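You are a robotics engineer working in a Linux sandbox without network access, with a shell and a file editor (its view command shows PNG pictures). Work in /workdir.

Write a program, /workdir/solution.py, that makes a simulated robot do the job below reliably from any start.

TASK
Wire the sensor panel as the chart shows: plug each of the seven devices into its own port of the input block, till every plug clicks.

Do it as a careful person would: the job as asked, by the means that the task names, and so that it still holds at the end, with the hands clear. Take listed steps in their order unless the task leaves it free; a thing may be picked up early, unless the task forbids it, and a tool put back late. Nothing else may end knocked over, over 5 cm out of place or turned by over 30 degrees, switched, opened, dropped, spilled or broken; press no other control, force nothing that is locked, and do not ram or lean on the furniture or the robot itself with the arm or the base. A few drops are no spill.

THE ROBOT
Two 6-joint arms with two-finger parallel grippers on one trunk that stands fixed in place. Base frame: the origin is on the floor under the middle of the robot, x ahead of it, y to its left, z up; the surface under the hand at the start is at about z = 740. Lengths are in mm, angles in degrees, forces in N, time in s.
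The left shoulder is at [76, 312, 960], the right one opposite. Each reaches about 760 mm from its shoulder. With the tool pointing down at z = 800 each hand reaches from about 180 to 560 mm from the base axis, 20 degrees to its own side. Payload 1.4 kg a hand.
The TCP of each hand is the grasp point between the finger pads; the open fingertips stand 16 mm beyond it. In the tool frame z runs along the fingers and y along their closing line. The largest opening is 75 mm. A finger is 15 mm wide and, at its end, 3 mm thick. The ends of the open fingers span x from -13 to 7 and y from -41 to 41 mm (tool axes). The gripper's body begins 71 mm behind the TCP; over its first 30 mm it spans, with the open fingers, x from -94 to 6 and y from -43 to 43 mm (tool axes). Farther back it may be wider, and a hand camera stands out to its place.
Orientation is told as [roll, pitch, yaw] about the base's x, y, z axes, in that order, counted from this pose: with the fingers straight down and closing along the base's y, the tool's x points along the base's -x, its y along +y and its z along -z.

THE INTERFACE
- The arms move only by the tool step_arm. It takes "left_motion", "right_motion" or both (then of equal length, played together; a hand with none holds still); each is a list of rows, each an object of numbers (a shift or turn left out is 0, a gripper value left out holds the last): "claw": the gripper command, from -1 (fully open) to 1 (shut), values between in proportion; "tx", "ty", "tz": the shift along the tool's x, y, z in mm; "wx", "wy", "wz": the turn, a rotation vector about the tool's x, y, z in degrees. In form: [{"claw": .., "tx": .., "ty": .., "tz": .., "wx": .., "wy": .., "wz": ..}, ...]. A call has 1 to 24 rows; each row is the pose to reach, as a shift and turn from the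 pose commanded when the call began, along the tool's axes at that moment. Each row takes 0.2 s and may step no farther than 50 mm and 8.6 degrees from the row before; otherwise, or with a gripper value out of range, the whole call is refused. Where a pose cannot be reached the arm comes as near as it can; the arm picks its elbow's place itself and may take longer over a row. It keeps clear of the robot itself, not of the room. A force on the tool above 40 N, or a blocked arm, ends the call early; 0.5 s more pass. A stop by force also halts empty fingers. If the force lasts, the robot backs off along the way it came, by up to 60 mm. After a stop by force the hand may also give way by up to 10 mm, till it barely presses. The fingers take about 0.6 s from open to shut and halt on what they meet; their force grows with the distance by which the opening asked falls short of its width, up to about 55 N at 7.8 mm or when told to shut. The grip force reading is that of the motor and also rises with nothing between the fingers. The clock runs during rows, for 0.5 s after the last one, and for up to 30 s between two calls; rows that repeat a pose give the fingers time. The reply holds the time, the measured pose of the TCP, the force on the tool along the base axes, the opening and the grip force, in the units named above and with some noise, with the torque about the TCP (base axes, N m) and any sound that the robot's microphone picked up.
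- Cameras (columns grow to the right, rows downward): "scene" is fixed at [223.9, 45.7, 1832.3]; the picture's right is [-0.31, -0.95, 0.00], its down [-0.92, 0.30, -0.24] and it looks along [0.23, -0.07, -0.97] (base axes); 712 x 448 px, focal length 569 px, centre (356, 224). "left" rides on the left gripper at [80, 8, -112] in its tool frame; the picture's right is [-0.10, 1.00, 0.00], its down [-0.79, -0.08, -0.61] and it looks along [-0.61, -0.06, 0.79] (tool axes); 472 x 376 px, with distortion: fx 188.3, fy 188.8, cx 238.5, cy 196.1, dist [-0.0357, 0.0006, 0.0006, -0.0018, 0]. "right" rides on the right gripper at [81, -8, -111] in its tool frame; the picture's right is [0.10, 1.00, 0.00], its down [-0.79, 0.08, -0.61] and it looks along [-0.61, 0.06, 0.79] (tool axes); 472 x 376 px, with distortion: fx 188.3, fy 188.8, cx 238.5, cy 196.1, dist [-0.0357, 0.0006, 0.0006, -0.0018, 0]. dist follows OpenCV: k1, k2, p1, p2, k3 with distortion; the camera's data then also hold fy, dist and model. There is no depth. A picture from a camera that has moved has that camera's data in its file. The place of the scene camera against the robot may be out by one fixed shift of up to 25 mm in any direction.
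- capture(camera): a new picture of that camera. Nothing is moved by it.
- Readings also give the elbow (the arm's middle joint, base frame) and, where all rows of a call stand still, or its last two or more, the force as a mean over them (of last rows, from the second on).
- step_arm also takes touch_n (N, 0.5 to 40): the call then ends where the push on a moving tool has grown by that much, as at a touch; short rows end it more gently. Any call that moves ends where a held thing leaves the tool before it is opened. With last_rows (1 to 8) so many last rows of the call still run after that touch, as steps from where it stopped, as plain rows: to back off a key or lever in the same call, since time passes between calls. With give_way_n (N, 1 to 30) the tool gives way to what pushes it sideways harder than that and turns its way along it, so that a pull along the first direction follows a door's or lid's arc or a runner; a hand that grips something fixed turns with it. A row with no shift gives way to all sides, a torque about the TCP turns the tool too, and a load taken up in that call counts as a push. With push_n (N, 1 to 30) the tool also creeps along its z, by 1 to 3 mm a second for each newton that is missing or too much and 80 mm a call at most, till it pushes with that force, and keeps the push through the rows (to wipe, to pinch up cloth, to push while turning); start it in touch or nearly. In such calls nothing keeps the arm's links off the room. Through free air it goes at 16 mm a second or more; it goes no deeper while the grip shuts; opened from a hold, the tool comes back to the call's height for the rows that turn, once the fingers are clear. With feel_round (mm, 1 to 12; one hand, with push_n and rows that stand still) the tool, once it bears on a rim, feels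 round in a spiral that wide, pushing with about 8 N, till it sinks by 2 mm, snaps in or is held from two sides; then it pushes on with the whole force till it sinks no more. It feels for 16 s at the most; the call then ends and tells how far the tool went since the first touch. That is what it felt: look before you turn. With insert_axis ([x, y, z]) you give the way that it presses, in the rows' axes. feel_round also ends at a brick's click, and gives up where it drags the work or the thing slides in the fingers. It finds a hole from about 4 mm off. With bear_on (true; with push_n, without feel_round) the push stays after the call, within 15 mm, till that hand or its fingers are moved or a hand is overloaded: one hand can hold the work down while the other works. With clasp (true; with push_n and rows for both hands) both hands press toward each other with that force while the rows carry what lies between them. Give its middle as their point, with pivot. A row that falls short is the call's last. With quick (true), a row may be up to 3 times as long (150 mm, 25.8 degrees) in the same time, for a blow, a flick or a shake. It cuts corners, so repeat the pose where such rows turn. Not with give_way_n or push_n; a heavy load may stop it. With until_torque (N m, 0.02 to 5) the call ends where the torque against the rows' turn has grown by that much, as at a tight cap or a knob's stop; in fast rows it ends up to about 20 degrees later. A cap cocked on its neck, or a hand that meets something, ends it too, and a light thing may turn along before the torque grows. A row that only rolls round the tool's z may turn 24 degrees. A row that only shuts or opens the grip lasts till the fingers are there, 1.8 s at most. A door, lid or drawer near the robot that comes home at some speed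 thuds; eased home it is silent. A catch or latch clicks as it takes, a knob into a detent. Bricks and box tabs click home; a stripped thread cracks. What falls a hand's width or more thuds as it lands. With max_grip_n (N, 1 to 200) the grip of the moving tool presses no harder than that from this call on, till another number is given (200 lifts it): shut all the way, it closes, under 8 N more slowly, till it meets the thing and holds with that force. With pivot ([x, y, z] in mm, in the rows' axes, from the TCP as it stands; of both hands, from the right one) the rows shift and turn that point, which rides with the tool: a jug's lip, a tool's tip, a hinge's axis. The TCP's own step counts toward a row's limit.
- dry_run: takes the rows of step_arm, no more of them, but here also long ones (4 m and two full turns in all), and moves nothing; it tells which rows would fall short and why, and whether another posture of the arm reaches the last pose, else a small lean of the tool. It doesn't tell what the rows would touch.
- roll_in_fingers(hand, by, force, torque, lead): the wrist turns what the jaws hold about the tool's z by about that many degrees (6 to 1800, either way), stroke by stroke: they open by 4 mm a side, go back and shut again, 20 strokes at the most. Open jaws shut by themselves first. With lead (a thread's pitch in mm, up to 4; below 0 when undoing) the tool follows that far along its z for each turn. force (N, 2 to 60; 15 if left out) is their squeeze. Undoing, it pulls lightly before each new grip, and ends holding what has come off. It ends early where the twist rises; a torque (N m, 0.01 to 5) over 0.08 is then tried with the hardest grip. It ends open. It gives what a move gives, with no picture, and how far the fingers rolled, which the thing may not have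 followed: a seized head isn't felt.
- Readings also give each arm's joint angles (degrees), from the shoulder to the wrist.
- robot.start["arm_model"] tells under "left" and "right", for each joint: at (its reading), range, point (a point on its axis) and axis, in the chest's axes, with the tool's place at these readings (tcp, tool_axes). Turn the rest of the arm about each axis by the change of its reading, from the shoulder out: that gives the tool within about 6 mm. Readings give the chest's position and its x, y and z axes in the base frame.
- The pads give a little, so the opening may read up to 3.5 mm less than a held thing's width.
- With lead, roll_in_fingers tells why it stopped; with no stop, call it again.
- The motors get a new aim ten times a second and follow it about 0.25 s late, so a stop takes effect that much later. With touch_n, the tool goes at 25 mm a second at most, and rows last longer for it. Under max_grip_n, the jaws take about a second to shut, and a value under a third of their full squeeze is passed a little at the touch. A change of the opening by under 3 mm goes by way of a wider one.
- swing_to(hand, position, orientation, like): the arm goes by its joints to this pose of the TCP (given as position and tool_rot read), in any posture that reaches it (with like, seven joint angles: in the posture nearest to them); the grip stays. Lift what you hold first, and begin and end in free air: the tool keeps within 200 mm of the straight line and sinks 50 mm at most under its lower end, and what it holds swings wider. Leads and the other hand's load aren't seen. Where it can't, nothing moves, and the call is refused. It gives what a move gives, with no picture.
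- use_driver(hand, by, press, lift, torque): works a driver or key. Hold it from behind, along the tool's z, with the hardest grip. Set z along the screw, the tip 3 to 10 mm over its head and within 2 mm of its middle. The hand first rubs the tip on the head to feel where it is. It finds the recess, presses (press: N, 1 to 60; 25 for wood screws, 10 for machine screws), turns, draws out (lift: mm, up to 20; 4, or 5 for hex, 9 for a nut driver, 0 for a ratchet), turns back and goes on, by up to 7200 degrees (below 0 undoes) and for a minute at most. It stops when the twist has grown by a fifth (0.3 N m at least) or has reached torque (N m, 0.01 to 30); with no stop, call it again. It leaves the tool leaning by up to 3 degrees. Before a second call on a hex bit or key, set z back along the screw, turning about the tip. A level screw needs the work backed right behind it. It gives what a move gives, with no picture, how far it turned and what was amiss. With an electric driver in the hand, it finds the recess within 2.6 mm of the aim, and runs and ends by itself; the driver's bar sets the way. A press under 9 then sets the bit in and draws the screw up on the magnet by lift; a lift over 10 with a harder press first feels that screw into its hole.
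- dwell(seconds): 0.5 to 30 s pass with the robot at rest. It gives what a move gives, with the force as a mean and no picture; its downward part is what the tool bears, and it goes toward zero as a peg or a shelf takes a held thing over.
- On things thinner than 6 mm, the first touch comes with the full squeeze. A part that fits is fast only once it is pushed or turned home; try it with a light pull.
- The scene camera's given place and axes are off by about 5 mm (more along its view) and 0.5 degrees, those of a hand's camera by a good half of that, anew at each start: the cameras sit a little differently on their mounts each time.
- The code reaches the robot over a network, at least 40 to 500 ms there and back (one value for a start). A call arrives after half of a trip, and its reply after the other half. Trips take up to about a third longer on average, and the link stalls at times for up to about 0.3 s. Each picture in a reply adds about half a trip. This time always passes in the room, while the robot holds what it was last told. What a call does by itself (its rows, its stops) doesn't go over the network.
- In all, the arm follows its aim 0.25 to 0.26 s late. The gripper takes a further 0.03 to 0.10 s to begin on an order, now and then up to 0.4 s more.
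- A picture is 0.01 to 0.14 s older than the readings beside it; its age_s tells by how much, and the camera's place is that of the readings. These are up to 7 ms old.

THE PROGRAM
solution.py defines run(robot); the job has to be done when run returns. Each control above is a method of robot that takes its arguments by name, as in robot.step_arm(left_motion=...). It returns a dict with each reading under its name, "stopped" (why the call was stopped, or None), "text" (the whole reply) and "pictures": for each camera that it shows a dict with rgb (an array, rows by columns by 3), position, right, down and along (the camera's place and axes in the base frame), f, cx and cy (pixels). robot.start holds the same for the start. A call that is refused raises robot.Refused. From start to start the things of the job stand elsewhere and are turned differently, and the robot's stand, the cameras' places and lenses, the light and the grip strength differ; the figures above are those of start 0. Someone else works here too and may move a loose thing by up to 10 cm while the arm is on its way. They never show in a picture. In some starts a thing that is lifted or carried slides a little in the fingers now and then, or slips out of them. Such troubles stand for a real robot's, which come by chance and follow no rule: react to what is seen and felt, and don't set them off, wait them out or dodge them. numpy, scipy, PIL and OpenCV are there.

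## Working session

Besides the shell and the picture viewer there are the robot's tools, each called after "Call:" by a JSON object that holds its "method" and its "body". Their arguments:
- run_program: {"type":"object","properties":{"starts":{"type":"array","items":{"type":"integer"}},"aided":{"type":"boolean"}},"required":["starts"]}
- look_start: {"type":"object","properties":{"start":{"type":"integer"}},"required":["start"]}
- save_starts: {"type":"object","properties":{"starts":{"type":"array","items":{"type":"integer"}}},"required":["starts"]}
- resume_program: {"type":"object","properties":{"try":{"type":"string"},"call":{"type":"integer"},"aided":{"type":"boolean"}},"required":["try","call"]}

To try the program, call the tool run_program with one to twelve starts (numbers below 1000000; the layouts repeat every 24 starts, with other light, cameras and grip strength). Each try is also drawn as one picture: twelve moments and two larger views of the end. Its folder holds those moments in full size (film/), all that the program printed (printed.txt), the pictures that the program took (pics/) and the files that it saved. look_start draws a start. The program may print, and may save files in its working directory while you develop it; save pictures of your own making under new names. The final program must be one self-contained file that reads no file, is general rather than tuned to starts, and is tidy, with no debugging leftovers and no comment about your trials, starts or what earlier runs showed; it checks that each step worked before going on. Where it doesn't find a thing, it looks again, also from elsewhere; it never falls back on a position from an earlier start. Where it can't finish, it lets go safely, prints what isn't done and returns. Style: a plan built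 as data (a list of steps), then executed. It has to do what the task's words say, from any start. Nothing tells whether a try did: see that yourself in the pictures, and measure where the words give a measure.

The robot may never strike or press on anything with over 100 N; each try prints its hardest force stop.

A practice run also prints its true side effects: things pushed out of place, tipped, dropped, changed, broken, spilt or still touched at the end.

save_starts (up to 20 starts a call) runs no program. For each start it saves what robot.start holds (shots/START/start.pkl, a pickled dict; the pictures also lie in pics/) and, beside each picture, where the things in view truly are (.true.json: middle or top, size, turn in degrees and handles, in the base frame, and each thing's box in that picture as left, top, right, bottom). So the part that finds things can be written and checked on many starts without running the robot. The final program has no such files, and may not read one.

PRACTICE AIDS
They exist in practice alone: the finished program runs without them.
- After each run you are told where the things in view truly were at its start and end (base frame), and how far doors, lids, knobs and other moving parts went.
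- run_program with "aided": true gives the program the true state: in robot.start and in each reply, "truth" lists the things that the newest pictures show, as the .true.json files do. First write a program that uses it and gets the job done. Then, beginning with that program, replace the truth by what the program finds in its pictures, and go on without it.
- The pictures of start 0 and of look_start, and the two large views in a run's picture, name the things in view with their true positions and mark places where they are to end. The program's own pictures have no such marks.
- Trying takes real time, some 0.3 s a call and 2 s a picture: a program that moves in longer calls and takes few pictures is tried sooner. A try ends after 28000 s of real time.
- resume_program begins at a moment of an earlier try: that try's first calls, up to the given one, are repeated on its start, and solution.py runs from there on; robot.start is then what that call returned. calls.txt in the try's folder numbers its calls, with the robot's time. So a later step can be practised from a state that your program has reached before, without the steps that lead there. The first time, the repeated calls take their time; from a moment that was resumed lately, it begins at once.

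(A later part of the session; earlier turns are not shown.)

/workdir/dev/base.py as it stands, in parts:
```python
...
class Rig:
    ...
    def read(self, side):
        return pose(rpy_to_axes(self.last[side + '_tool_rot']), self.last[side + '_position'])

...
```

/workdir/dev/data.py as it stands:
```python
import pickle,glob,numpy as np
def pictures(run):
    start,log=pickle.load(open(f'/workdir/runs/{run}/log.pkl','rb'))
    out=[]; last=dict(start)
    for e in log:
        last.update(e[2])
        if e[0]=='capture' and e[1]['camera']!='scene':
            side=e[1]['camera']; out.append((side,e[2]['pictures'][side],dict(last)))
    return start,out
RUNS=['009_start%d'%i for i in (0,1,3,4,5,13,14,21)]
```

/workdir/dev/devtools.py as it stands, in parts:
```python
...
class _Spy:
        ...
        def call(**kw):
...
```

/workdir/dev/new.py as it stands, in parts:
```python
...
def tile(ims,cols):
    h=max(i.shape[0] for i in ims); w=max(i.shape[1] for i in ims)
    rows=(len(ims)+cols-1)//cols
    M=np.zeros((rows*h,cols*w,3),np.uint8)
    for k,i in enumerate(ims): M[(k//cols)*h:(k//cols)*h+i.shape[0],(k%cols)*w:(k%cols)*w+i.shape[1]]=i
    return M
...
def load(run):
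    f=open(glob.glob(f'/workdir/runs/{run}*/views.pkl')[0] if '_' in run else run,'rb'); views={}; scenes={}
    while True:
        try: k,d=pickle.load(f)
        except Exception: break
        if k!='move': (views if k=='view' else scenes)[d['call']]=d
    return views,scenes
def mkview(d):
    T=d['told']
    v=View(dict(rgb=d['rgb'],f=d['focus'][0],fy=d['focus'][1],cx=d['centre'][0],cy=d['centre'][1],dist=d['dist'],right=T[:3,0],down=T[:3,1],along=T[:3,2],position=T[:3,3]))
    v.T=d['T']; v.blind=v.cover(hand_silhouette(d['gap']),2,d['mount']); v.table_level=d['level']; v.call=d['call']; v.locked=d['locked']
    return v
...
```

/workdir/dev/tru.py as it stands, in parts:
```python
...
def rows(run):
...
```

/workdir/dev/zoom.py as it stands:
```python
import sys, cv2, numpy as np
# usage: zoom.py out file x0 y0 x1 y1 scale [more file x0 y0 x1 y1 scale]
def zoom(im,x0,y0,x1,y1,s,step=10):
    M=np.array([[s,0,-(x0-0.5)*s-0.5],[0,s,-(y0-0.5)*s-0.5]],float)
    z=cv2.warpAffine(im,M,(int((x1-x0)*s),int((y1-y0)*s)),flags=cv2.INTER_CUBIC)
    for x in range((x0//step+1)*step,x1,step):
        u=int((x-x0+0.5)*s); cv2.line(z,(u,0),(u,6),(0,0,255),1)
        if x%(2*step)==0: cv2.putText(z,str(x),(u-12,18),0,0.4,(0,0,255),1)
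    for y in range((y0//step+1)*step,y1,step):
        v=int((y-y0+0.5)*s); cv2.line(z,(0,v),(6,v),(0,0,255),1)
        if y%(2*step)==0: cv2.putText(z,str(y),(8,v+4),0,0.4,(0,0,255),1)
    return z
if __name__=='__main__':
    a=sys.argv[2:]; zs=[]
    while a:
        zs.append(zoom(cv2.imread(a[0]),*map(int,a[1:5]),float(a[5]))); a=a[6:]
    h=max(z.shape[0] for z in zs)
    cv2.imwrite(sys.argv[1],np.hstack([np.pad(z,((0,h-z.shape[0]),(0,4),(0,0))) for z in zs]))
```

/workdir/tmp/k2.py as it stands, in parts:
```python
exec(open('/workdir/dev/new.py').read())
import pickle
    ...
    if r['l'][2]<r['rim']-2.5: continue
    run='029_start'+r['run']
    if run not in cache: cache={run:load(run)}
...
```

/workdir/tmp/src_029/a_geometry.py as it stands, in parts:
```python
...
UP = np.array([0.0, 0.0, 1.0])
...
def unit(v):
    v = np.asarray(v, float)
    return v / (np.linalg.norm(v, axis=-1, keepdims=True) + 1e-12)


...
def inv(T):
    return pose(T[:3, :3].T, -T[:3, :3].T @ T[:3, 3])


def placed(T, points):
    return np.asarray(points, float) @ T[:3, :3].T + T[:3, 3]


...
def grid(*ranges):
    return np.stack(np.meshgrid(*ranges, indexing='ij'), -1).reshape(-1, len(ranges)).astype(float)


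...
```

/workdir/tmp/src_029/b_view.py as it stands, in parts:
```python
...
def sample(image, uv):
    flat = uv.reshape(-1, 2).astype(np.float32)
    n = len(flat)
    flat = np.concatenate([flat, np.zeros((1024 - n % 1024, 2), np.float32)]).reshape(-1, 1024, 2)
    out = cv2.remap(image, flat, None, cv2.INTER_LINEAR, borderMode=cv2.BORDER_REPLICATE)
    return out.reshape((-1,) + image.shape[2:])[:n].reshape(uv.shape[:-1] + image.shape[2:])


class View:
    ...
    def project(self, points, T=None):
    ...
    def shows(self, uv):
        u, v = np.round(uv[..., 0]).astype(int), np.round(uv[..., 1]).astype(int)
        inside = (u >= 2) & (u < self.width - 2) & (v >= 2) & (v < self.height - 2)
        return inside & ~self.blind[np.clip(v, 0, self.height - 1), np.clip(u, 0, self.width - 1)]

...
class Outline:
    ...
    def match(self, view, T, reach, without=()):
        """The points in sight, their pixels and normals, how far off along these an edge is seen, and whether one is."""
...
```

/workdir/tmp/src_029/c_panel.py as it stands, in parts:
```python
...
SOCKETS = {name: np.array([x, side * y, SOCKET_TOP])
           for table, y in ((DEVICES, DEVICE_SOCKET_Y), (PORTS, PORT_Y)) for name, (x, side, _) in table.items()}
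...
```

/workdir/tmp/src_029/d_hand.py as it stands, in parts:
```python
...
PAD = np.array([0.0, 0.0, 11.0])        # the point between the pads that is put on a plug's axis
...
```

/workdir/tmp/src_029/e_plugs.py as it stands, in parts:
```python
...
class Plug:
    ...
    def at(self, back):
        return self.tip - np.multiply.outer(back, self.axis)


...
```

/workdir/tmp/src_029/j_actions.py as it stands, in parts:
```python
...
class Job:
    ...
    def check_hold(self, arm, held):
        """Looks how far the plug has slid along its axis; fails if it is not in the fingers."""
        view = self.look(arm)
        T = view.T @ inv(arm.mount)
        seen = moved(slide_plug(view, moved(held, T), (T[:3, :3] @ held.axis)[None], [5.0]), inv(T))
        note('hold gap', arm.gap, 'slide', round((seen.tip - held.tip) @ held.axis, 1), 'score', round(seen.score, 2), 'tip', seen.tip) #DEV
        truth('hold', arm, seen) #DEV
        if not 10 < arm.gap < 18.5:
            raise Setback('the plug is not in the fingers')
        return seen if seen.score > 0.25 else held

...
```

View /workdir/tmp/a.png

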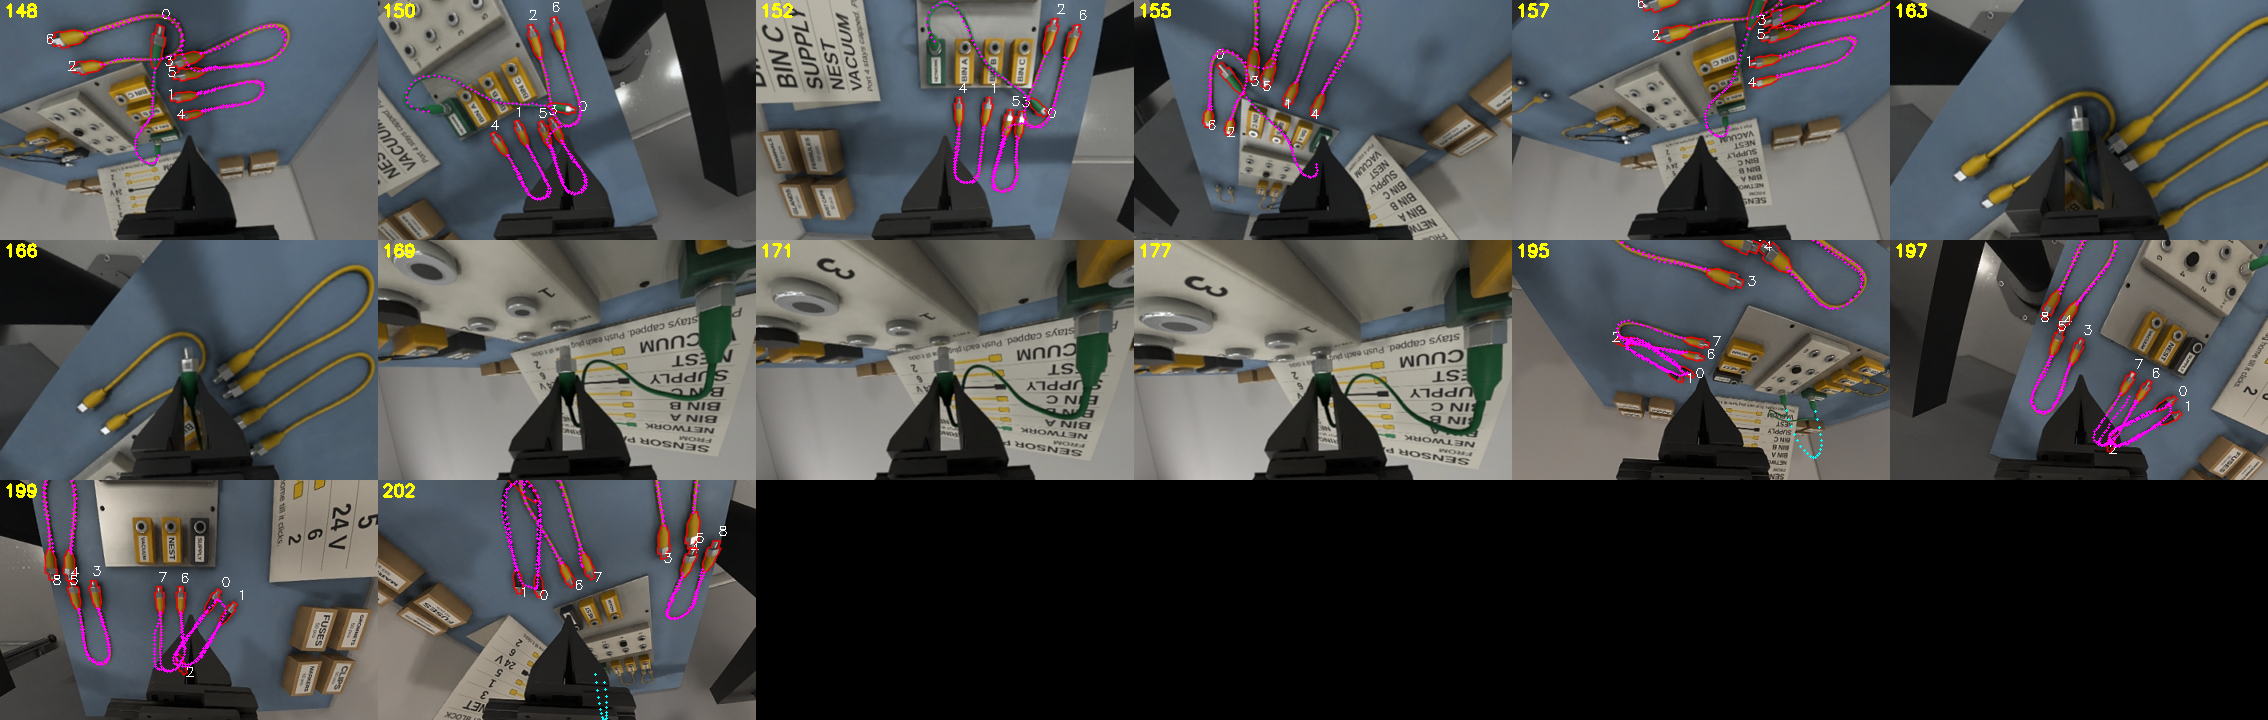

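```bash
cd /workdir && cat > tmp/k4.py <<'E'
exec(open('/workdir/dev/tru.py').read().split("if __name__")[0])
import glob
def nums(s): return [float(x) for x in re.findall(r'-?\d+\.?\d*(?:e-?\d+)?',s)]
F1={}
for d in sorted(glob.glob(f'/workdir/runs/{sys.argv[1]}*')):
    run=d.split('/')[-1]; R=iter(rows(run)); line=''; n=0
    for l in open(d+'/trace.txt'):
        m=re.match(r'#(\d+) t\d+ c\d+ +(.*)',l)
        if not m: continue
        c,t=int(m.group(1)),m.group(2)
        if t.startswith('before') or t.startswith('=== '):
            if n>1: print(line)
            line='';n=0
        if t.startswith('lean'): line+=' ['+' '.join(t.split()[1::2])+']'
        if t.startswith('pressed'): v=nums(t); ok=t.endswith('True')
        if t.startswith('TRUTH'):
            r=next(R)
            if np.abs(r['e']).max()>30: continue
            off=r['centre']-SOCKETS[r['step']]; deep=unit(r['deep']*[1,1,0]); ty=unit(r['ty']*[1,1,0])
            if r['name']=='lowered': line=f"{run[9:]} {r['step']} #{c} low t{r['tilt']:.0f}({off@deep:.1f},{off@ty:.1f},{off[2]-15.7:.1f})"
            if r['name']=='stood': line+=' U'
            if r['name']=='pressed' and r['tilt']<20:
                n+=1; line+=f" |g{v[0]:.0f} F{v[3]:.0f} t{r['tilt']:.0f}({off@deep:.1f},{off@ty:.1f},{off[2]-15.7:.1f}){'C' if ok else ''}"
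                if n==1: F1.setdefault(r['step'],[]).append((v[3],ok,r['tilt']))
for s,v in F1.items(): print(s,' '.join(f"{f:.0f}{'C' if ok else 'x'}{t:.0f}" for f,ok,t in v))
E
python3 tmp/k4.py 029
```

```text
1 NET #115 low t7(3.3,-0.7,5.4) [58 -5] |g1 F20 t5(2.0,-0.2,3.4) |g6 F19 t0(-0.3,-0.1,-0.6)C
10 NETWORK #78 low t5(1.4,0.9,5.4) [58 -2] |g1 F17 t8(3.3,-0.3,4.4) |g6 F17 t4(1.1,-0.4,3.4) U |g3 F24 t0(-0.3,-0.1,-0.6)C
10 NET #121 low t11(5.1,0.1,7.4) [59 -1] |g1 F15 t9(3.3,-0.7,5.4) |g6 F15 t5(2.0,-0.2,4.4) U |g3 F23 t6(2.0,-0.2,0.4)C
10 BIN A #559 low t4(-1.9,1.1,10.4) [56 -10] |g1 F17 t8(1.0,0.5,10.4) |g6 F21 t4(1.8,-0.6,3.4) U |g3 F24 t3(0.7,-1.4,2.4) |g9 F24 t4(-2.3,-0.9,2.4) |g15 F25 t10(-4.3,-0.6,1.4) |g-3 F17 t7(2.8,-0.9,0.4)C
11 NETWORK #59 low t4(1.4,0.9,4.4) [53 -8] |g1 F21 t9(3.3,-0.3,3.4) |g6 F18 t5(1.1,-0.4,0.4)C
11 NET #96 low t10(4.2,-0.3,5.4) [65 2] U U |g1 F18 t9(3.8,0.6,3.4) |g6 F16 t5(1.5,0.7,2.4) U |g3 F18 t2(0.6,0.3,0.4)C
11 BIN A #418 low t3(1.1,0.4,5.4) [52 -9] |g1 F21 t5(2.0,0.2,2.4) |g6 F24 t0(-0.2,-0.3,2.4) U |g3 F23 t3(0.8,-0.5,2.4) |g9 F24 t3(-1.1,0.0,2.4) |g15 F26 t10(-4.3,-0.2,2.4) |g-3 F24 t8(3.3,0.8,3.4)
11 BIN A #478 low t2(0.2,0.7,5.4) [54 -7] |g1 F20 t3(1.1,0.3,2.4) |g6 F25 t4(-1.1,0.1,2.4) U |g3 F23 t1(-0.2,-0.2,2.4) |g9 F25 t6(-2.1,0.5,2.4) |g15 F25 t10(-4.3,0.2,1.4) |g-3 F22 t8(3.3,0.6,3.4)
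11 BIN A #537 low t5(2.0,0.1,6.4) [56 -5] |g1 F22 t4(2.0,0.2,3.4) |g6 F25 t3(-1.1,0.0,2.4) U |g3 F21 t3(0.8,-0.5,3.4) |g9 F24 t5(-2.1,0.3,2.4) |g15 F25 t10(-4.3,-0.2,2.4) |g-3 F23 t8(3.3,0.8,2.4)
11 BIN A #597 low t3(1.1,0.4,5.4) [53 -8] |g1 F20 t4(2.0,0.1,3.4) |g6 F25 t2(-1.1,-0.0,2.4) U |g3 F23 t1(-0.2,-0.3,2.4) |g9 F26 t6(-2.1,0.3,1.4) |g15 F25 t12(-4.3,-0.1,1.4)C
12 5 #611 low t6(1.9,-0.3,5.4) [61 -4] |g1 F19 t5(1.6,0.6,1.4) |g6 F17 t2(-0.6,0.8,0.4)C
22 NETWORK #58 low t5(1.9,0.1,5.4) [58 -4] |g1 F18 t5(1.9,0.1,4.4) |g6 F17 t1(-0.3,-0.1,0.4)C
5 NETWORK #72 low t5(1.9,0.2,5.4) [66 -4] U U |g1 F22 t1(-0.3,-0.1,3.4) |g6 F20 t3(-1.7,0.1,2.4) U U |g3 F25 t5(-2.3,1.0,2.4) |g9 F23 t8(-3.1,0.4,2.4) |g15 F18 t12(-5.3,0.1,1.4) |g-3 F16 t7(1.9,0.2,1.4)
5 NET #177 low t6(2.0,-0.2,4.4) [58 -6] |g1 F18 t13(5.1,0.2,3.4) |g6 F15 t9(3.8,0.7,3.4) U |g3 F15 t1(-0.3,-0.1,0.4)C
5 SUPPLY #229 low t4(1.6,-0.7,5.4) [56 -5] |g1 F19 t10(4.1,0.5,3.4) |g6 F13 t5(1.9,0.3,3.4) U |g3 F20 t1(-0.3,0.0,0.4)C
5 1 #398 low t5(1.9,-0.3,4.4) [62 -2] |g1 F16 t7(2.9,-0.0,3.4) |g6 F1 t3(0.7,0.2,0.4)C
5 BIN A #516 low t3(0.9,-2.3,10.4) [56 -6] |g1 F22 t2(1.9,-2.3,10.4) |g6 F23 t4(-0.1,-2.3,10.4) U |g3 F24 t3(-0.1,-2.3,10.4) |g9 F24 t8(-4.1,-0.3,8.4) |g15 F24 t14(-6.1,-0.2,7.4) |g-3 F15 t4(1.9,-0.3,3.4)
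7 NETWORK #59 low t5(1.9,0.1,5.4) [57 -4] |g1 F17 t9(3.3,-0.3,4.4) |g6 F16 t5(1.1,-0.4,3.4) U |g3 F20 t1(-0.3,-0.1,0.4)C
7 SUPPLY #175 low t7(2.8,-0.1,4.4) [63 0] |g1 F16 t8(2.8,-0.1,4.4) |g6 F18 t4(1.6,-0.7,4.4) U |g3 F14 t4(-1.3,0.4,0.4)C
8 SUPPLY #272 low t3(0.6,1.0,5.4) [51 -11] |g1 F22 t6(1.7,0.2,3.4) |g6 F20 t0(-0.3,-0.1,0.4)C
8 BIN C #652 low t3(0.6,0.3,5.4) [61 -5] |g1 F11 t1(-0.3,-0.0,4.4) |g6 F12 t4(-2.5,0.2,3.4) U U U |g3 F20 t3(-1.3,-0.3,0.4)C
NETWORK 19C4 17x8 21x9 17C0 18C4 17C3 18x5 23C3 22x1 24C1 17x9 17C0 19C3
NET 20x5 15x9 18x9 18C1 16C3 14C1 16C0 18C3 18x13 17C0 17C1
SUPPLY 15C0 15C0 17C0 23C3 13C1 18C3 20C0 17C3 19x10 16x8 22x6 18C0
24 V 19C0 16C2 17C0 19C2 15C2 18C1 16C1 17C2 21C2 18C1 16C1 20C3
BIN B 21C0 11C1 18C1 21C1 17C2 14C0 17C1 20C1 19C0 20C1 17C1 17C1
1 16C0 15C1 20C3 15C0 15C0 14C0 18C1 18C1 16x7 18C0 19C0 19C1
BIN A 20C4 17x8 21x5 20x3 22x4 20x4 20C3 18C3 20C3 20C3 22C1 22x2 21C3 16C5 18C4 19C3
3 22C1 19C0 20C1 16C2 16C3 17C2 18C0 11C1 14C4 18C1
BIN C 18C1 16C1 12C2 14C0 24C1 18C1 18C2 22C0 12C1 11x1 11C0
5 18C3 14C3 21C2 19x5 17C1 16C1 23C1 16C1 17C1 19C1 17C0
VACUUM 17C0 15C0 20C0 23C3
2 18C1 12C1 16C0
```

```bash
cd /workdir && cat > tmp/k5.py <<'E'
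exec(open('/workdir/dev/tru.py').read().split("if __name__")[0])
import glob
def nums(s): return [float(x) for x in re.findall(r'-?\d+\.?\d*(?:e-?\d+)?',s)]
D=[]
for d in sorted(glob.glob(f'/workdir/runs/{sys.argv[1]}*')):
    run=d.split('/')[-1]; R=iter(rows(run)); cur=None
    for l in open(d+'/trace.txt'):
        m=re.match(r'#(\d+) t\d+ c\d+ +(.*)',l)
        if not m: continue
        c,t=int(m.group(1)),m.group(2)
        if t.startswith('before'): cur=dict(give=nums(t)[1],n=0,u=0)
        if t.startswith('lean'): cur['s']=nums(t)[1]
        if t.startswith('lowered'): cur['l']=nums(t)
        if t.startswith('pressed'): v=nums(t); ok=t.endswith('True')
        if t.startswith('TRUTH'):
            r=next(R)
            if np.abs(r['e']).max()>30 or cur is None: continue
            off=r['centre']-SOCKETS[r['step']]; deep=unit(r['deep']*[1,1,0]); st=np.sign(off@deep)*r['tilt']
            if r['name']=='before': cur['tb']=r['tilt']; cur['eb']=r['e'][0]
            if r['name']=='lowered': cur['tl']=st; cur['z']=off[2]-15.7
            if r['name']=='stood': cur['u']=1
            if r['name']=='pressed' and r['tilt']<20 and cur['n']==0:
                cur['n']=1; D.append((r['step'],cur['give'],cur['s'],cur['tl'],st,ok,cur['u'],cur['eb'],cur['z'],cur['l'][0],cur['l'][2]-cur['l'][3]))
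A=np.array([d[1:] for d in D if d[6]==0],float)
for lo,hi in((-20,-7.5),(-7.5,-5.5),(-5.5,-3.5),(-3.5,-1.5),(-1.5,1.5),(1.5,20)):
    B=A[(A[:,1]>lo)&(A[:,1]<=hi)]; print(lo,hi,len(B),'lowered tilt',B[:,2].mean().round(1),B[:,2].std().round(1),'pressed tilt',B[:,3].mean().round(1),B[:,3].std().round(1),'ok',B[:,4].mean().round(2),'eb',B[:,6].mean().round(1))
A=np.array([d[1:] for d in D],float); good=A[:,7]<7.5
print('good entries: ahead',np.percentile(A[good,8],[0,2,10,50,90,98,100]),'drop',np.percentile(A[good,9],[0,2,10,50,90,98,100]))
print('others',A[~good][:,[7,8,9,4]])
E
python3 tmp/k5.py 029; sed -n 1,40p dev/held.py
```

```text
-20 -7.5 10 lowered tilt 1.0 3.3 pressed tilt 4.0 3.5 ok 0.5 eb 2.9
-7.5 -5.5 22 lowered tilt 2.0 2.0 pressed tilt 2.3 3.0 ok 0.86 eb 1.8
-5.5 -3.5 42 lowered tilt 2.9 1.7 pressed tilt 0.8 2.7 ok 0.83 eb 1.5
-3.5 -1.5 11 lowered tilt 4.1 1.0 pressed tilt 1.4 3.1 ok 0.82 eb 1.0
-1.5 1.5 4 lowered tilt 7.8 1.9 pressed tilt 5.8 2.8 ok 0.5 eb 2.0
1.5 20 0 lowered tilt nan nan pressed tilt nan nan ok nan eb nan
good entries: ahead [-4.   -3.27 -1.94 -0.7   1.37  2.71  5.  ] drop [-9.2  -8.32 -7.17 -5.6  -4.53 -3.94 -2.7 ]
others [[10.4 -4.  -2.4  0. ]
 [ 8.4 -0.3 -2.7  1. ]
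 [10.4 -0.9 -4.5  0. ]]
# held.py RUN scale cols call... : pictures with panel edge matches, my held plug (red) and the true one (cyan)
exec(open('/workdir/dev/tru.py').read().split("if __name__")[0])
run,s,cols=sys.argv[1],float(sys.argv[2]),int(sys.argv[3])
views,scenes=load(run); R=list(rows(run)); ims=[]
for c in map(int,sys.argv[4:]):
    v=mkview(views[c]); im=bgr(v,s)
    if im.mean()<70: im=np.clip(im*(70/im.mean()),0,255).astype(np.uint8)
    index,uv,normal,offset,found=PANEL.match(v,v.T,2)
    for p,n,o,f in zip(uv,normal,offset,found):
        cv2.circle(im,tuple(((p+0.5)*s).astype(int).tolist()),1,(0,255,0) if f and abs(o)<0.8 else (0,0,255),-1)
    r=min(R,key=lambda r:abs(r['c']-c))
    for centre,col in ((r['mine'],(0,0,255)),(r['centre'],(255,255,0))):
        tip=centre+26.5*r['axis']
        for back,rad in ((0,5),(11,9),(22,9),(40,7.6)):
            P=np.array([tip-back*r['axis']+rad*(math.cos(a)*r['ty']+math.sin(a)*r['deep']) for a in np.linspace(0,6.3,30)])
            cv2.polylines(im,[((v.project(P)+0.5)*s).astype(np.int32)],True,col,1)
    cv2.putText(im,f"{c} {r['e'].round(1)}",(4,16),0,0.55,(0,255,255),2); ims.append(im)
cv2.imwrite('/workdir/tmp/a.png',tile(ims,cols))/workdir/tmp/k5.py:26: RuntimeWarning: Mean of empty slice.
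  B=A[(A[:,1]>lo)&(A[:,1]<=hi)]; print(lo,hi,len(B),'lowered tilt',B[:,2].mean().round(1),B[:,2].std().round(1),'pressed tilt',B[:,3].mean().round(1),B[:,3].std().round(1),'ok',B[:,4].mean().round(2),'eb',B[:,6].mean().round(1))
numpy/_core/_methods.py:144: RuntimeWarning: invalid value encountered in scalar divide
  ret = ret.dtype.type(ret / rcount)
numpy/_core/_methods.py:222: RuntimeWarning: Degrees of freedom <= 0 for slice
  ret = _var(a, axis=axis, dtype=dtype, out=out, ddof=ddof,
numpy/_core/_methods.py:180: RuntimeWarning: invalid value encountered in divide
  arrmean = um.true_divide(arrmean, div, out=arrmean,
numpy/_core/_methods.py:214: RuntimeWarning: invalid value encountered in scalar divide
  ret = ret.dtype.type(ret / rcount)
```

```bash
cd /workdir && cat > tmp/k6.py <<'E'
exec(open('/workdir/dev/new.py').read())
ims=[]
for run,cs in [('12',(250,260)),('8',(82,85)),('9',(170,173)),('20',(314,317)),('20',(414,417)),('10',(110,113)),('18',(82,85)),('11',(582,590)),('5',(166,169)),('1',(105,107))]:
    views,_=load('029_start'+run)
    tr=[int(l.split()[0][1:]) for l in open(f'runs/029_start{run}/trace.txt') if 'hold gap' in l]
    b=min(tr,key=lambda c:abs(c-cs[1])); a=tr[tr.index(b)-1]
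    for c in (a,b):
        v=mkview(views[c]); u=v.project(placed(v.T@inv(views[c]['mount']),PAD)).astype(int)
        im=np.ascontiguousarray(v.rgb[u[1]-65:u[1]+45,u[0]-28:u[0]+28,::-1]); im=np.clip(im*(110/im.mean()),0,255).astype(np.uint8)
        im=cv2.resize(im,None,fx=3.4,fy=3.4,interpolation=cv2.INTER_CUBIC); cv2.putText(im,f'{run} {c}',(4,16),0,0.55,(0,255,255),2); ims.append(im)
    print(run,[l.strip()[:90] for l in open(f'runs/029_start{run}/trace.txt') if 'hold gap' in l and l.startswith(f'#{b} ')])
cv2.imwrite('tmp/a.png',tile(ims,10))
E
python3 tmp/k6.py
```

```text
12 ['#260 t657 c176 hold gap 13.9 slide -2.4 score 0.38 tip [27.4 -0.  25.6]']
8 ['#85 t188 c62 hold gap 13.4 slide -3.0 score 0.17 tip [31.7  0.  18.9]']
9 ['#174 t377 c110 hold gap 14.2 slide 2.1 score 0.37 tip [38.1  0.  17.7]']
20 ['#317 t725 c211 hold gap 14.2 slide 2.0 score 0.41 tip [32.9  0.  21.6]']
20 ['#417 t983 c288 hold gap 14.4 slide -1.9 score 0.36 tip [36.9  0.  22.5]']
10 ['#113 t290 c106 hold gap 14.3 slide -0.2 score 0.22 tip [30.2  0.  20.8]']
18 ['#85 t181 c51 hold gap 14.6 slide -2.4 score 0.27 tip [28.3  0.  19.9]']
11 ['#590 t1224 c295 hold gap 14.5 slide -1.2 score 0.35 tip [30.4  0.  27.8]']
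5 ['#169 t370 c106 hold gap 13.9 slide -0.3 score 0.25 tip [32.6 -0.  21. ]']Traceback (most recent call last):
  File "/workdir/tmp/k6.py", line 8, in <module>
    v=mkview(views[c]); u=v.project(placed(v.T@inv(views[c]['mount']),PAD)).astype(int)
             ~~~~~^^^
KeyError: 104
```

View /workdir/tmp/a.png

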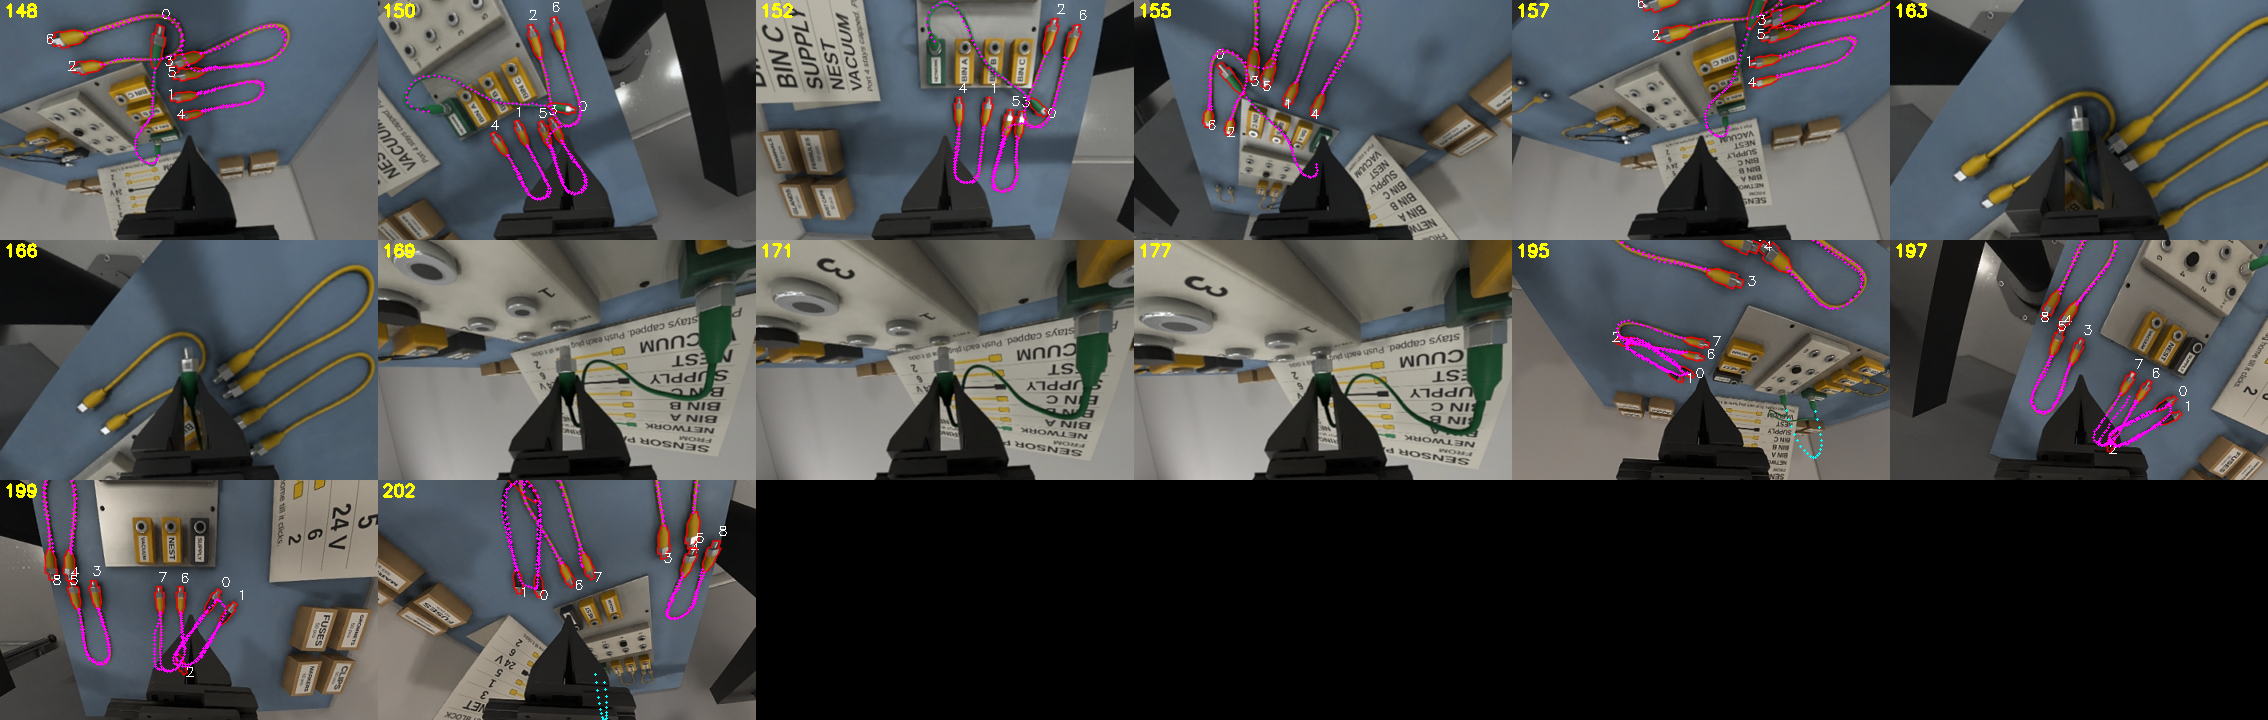

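```bash
cd /workdir && sed -i 's/    for c in (a,b):/    for c in (max(k for k in views if k<=a),max(k for k in views if k<=b)):/' tmp/k6.py && python3 tmp/k6.py >/dev/null && echo ok
```

```text
ok
```

View /workdir/tmp/a.png

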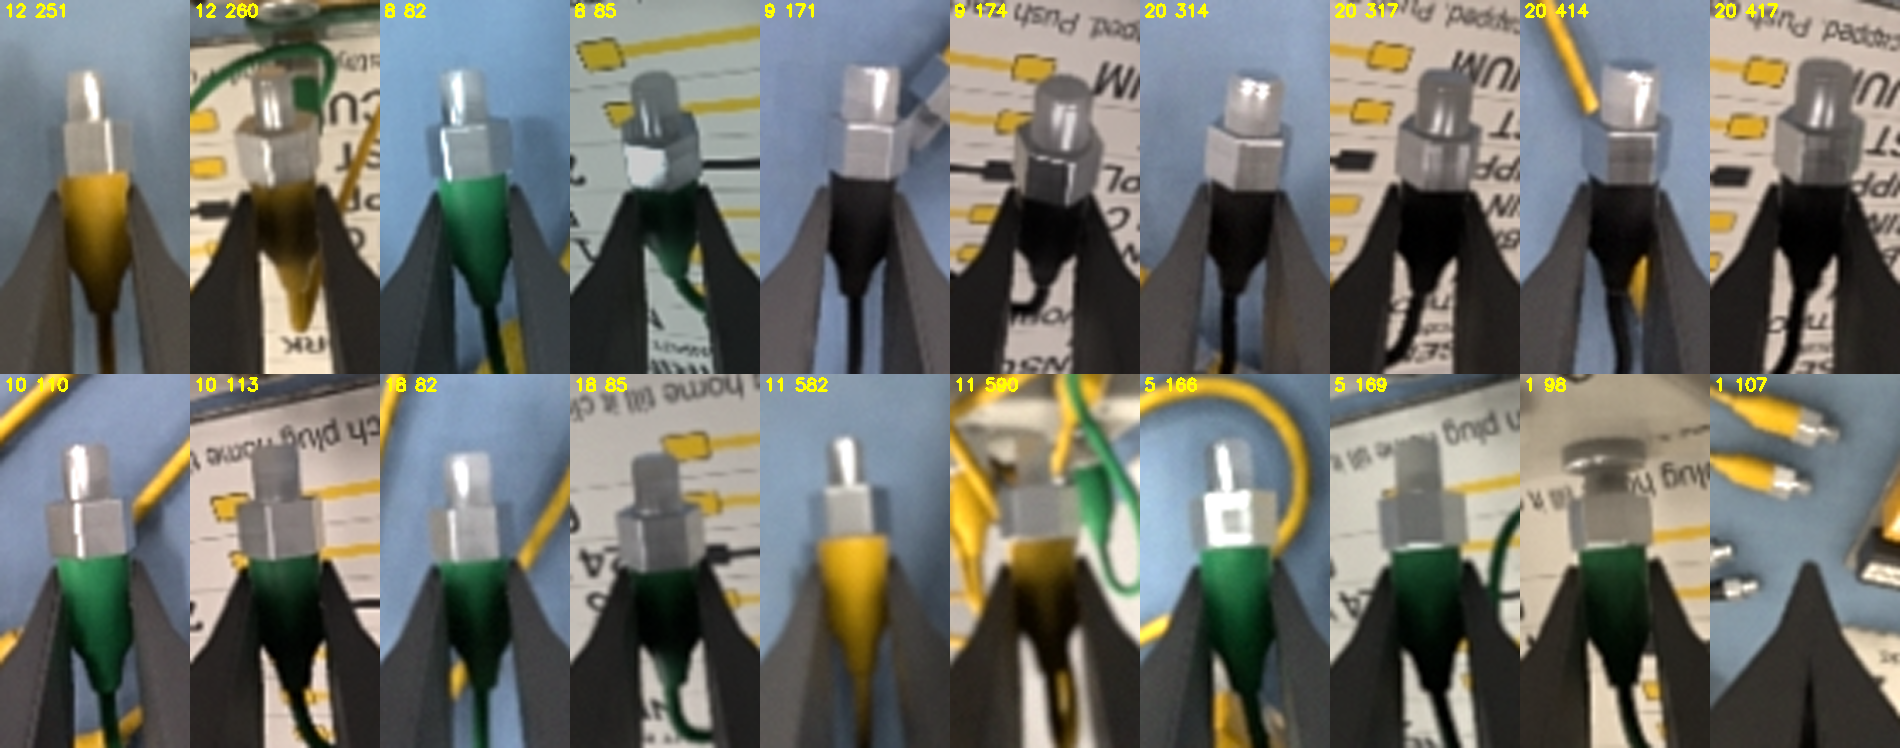

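```bash
cd /workdir && ls runs/029_start20/film | head -20; python3 - <<'E'
import cv2,numpy as np,glob
ims=[]
for s in (20,1,4,7,9,12,18,22):
    f=sorted(glob.glob(f'/workdir/runs/029_start{s}/film/*'))
    im=cv2.imread(f'/workdir/runs/029_start{s}/film.png'); 
    if s==20: print(im.shape,[ (x.split('/')[-1],cv2.imread(x).shape) for x in f[-3:]])
E
```

```text
00_0s.png
01_108s.png
02_274s.png
03_607s.png
04_1070s.png
05_1272s.png
06_1570s.png
07_1759s.png
08_1778s.png
09_1923s.png
10_2069s.png
11_2188s.png
(1000, 1280, 3) [('09_1923s.png', (400, 640, 3)), ('10_2069s.png', (400, 640, 3)), ('11_2188s.png', (400, 640, 3))]
```

View /workdir/runs/029_start20/film.png

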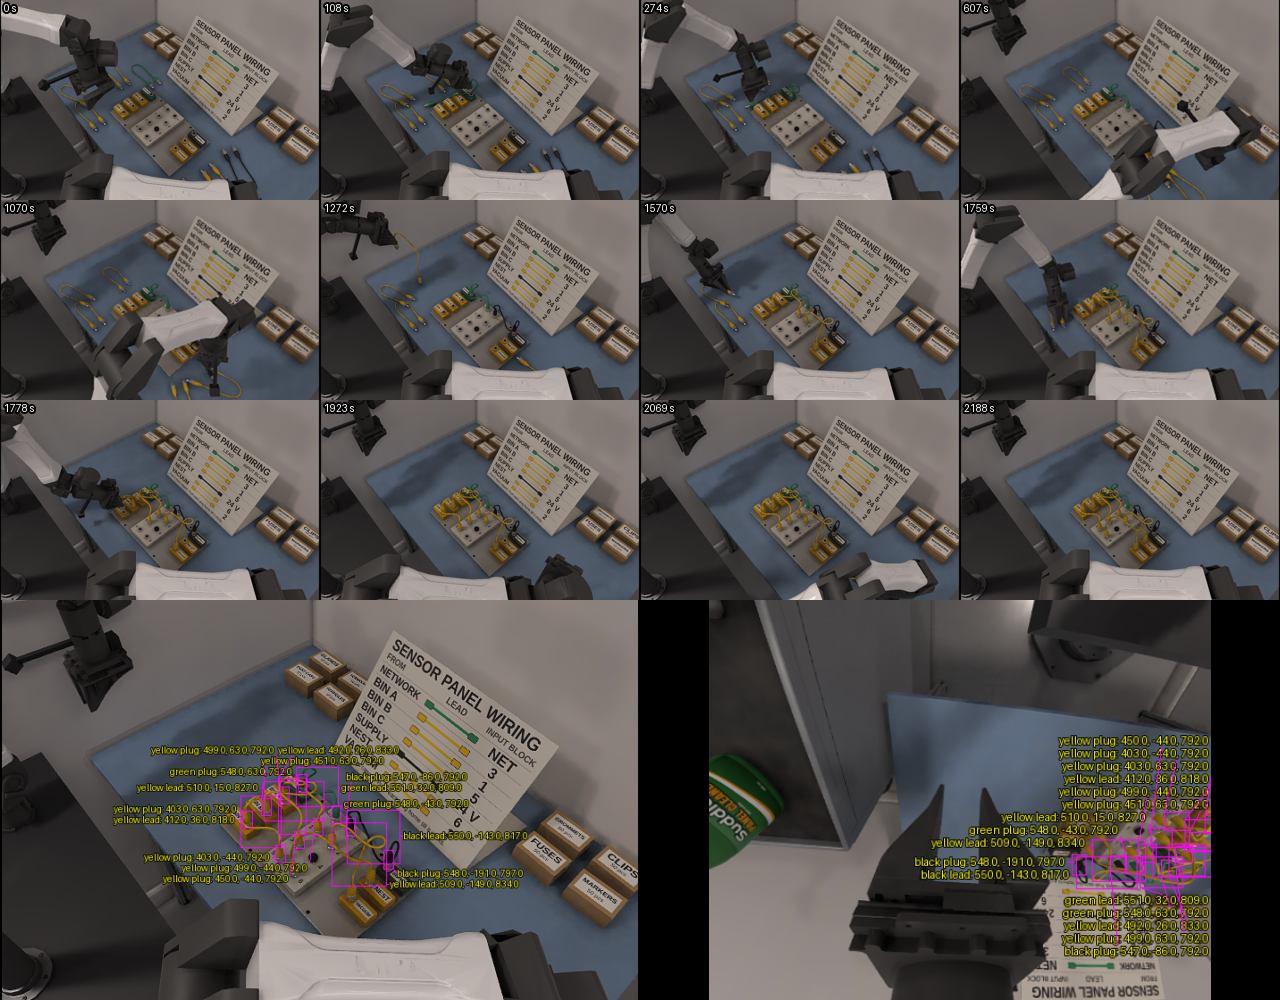

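```bash
cd /workdir && cat > tmp/k7.py <<'E'
exec(open('/workdir/dev/new.py').read())
views,_=load('029_start20'); ims=[]
cs=[c for c in views if views[c]['side']=='right' and c>210]
def near(c):
    v=views[c]; return np.linalg.norm(v['T'][:3,3]-SOCKETS['SUPPLY'])
sel=[c for c in cs if near(c)<175]
for c in sel:
    v=mkview(views[c]); u=v.project(SOCKETS['SUPPLY']+15*UP).astype(int)
    if not (45<u[0]<427 and 45<u[1]<250): continue
    im=np.ascontiguousarray(v.rgb[u[1]-45:u[1]+45,u[0]-40:u[0]+40,::-1]); im=np.clip(im*(110/im.mean()),0,255).astype(np.uint8)
    im=cv2.resize(im,None,fx=2.5,fy=2.5,interpolation=cv2.INTER_CUBIC); cv2.putText(im,f'{c}',(4,16),0,0.55,(0,255,255),2); ims.append(im)
print(len(ims)); ims=ims[::max(1,len(ims)//16)][:18]
cv2.imwrite('tmp/a.png',tile(ims,9))
E
python3 tmp/k7.py
```

```text
30
```

View /workdir/tmp/a.png

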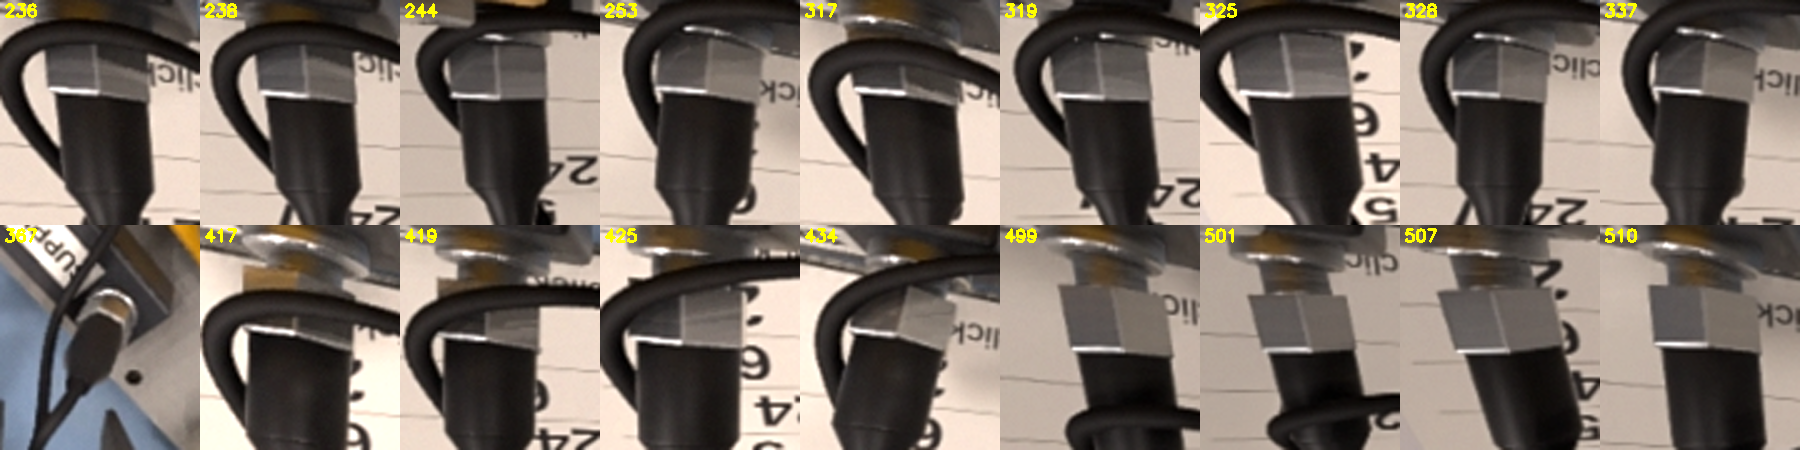

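```bash
cd /workdir && cat > dev/top.py <<'E'
# top.py RUN cols call... : for each survey, its view from above, cropped, with the plugs found
exec(open('/workdir/dev/new.py').read())
ims=[]; cols=int(sys.argv[1]); s=1.15
for a in sys.argv[2:]:
    if '_' in a: views,scenes=load(a); name=a[9:]; continue
    sc=scenes[max(k for k in scenes if k<=int(a))]; sg=1 if sc['side']=='left' else -1
    # plan view made from the survey's most upright picture
    X=grid(np.arange(200,-230,-1/s),sg*np.arange(430,-10,-1/s)[::sg],[8]); h=len(np.arange(200,-230,-1/s)); X=X.reshape(h,-1,3)
    acc=np.zeros(X.shape); best=np.zeros(X.shape[:2])
    for c in sc['views']:
        v=mkview(views[c]); uv=v.project(X); w=v.shows(uv)*(unit(v.T[:3,3]-X)[...,2]**2)*(1.25 if abs(v.T[0,3]-30)<90 and v.T[2,2]<-0.8 else 1)
        px=sample(v.rgb,uv)*(100/v.rgb.mean()); acc=np.where((w>best)[...,None],px,acc); best=np.maximum(best,w)
    im=np.ascontiguousarray(acc[...,::-1].clip(0,255).astype(np.uint8))
    def px(P): return np.stack([((430-P[...,1]) if sg>0 else (10-P[...,1]))*s,(200-P[...,0])*s],-1).astype(np.int32)
    for i,p in enumerate(sc['plugs']):
        P=Plug(*p); cv2.arrowedLine(im,tuple(px(P.at(54)).tolist()),tuple(px(P.tip).tolist()),(0,0,255),1,cv2.LINE_AA); cv2.putText(im,str(i),tuple(px(P.at(-8)).tolist()),0,0.45,(255,255,255),1)
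    cv2.putText(im,f"{name} {sc['call']}",(4,16),0,0.55,(0,255,255),2); ims.append(im)
cv2.imwrite('/workdir/tmp/a.png',tile(ims,cols))
E
python3 dev/top.py 4 029_start11 393 454 513 573 626 029_start10 436 508 587
```

```text
(no output)
```

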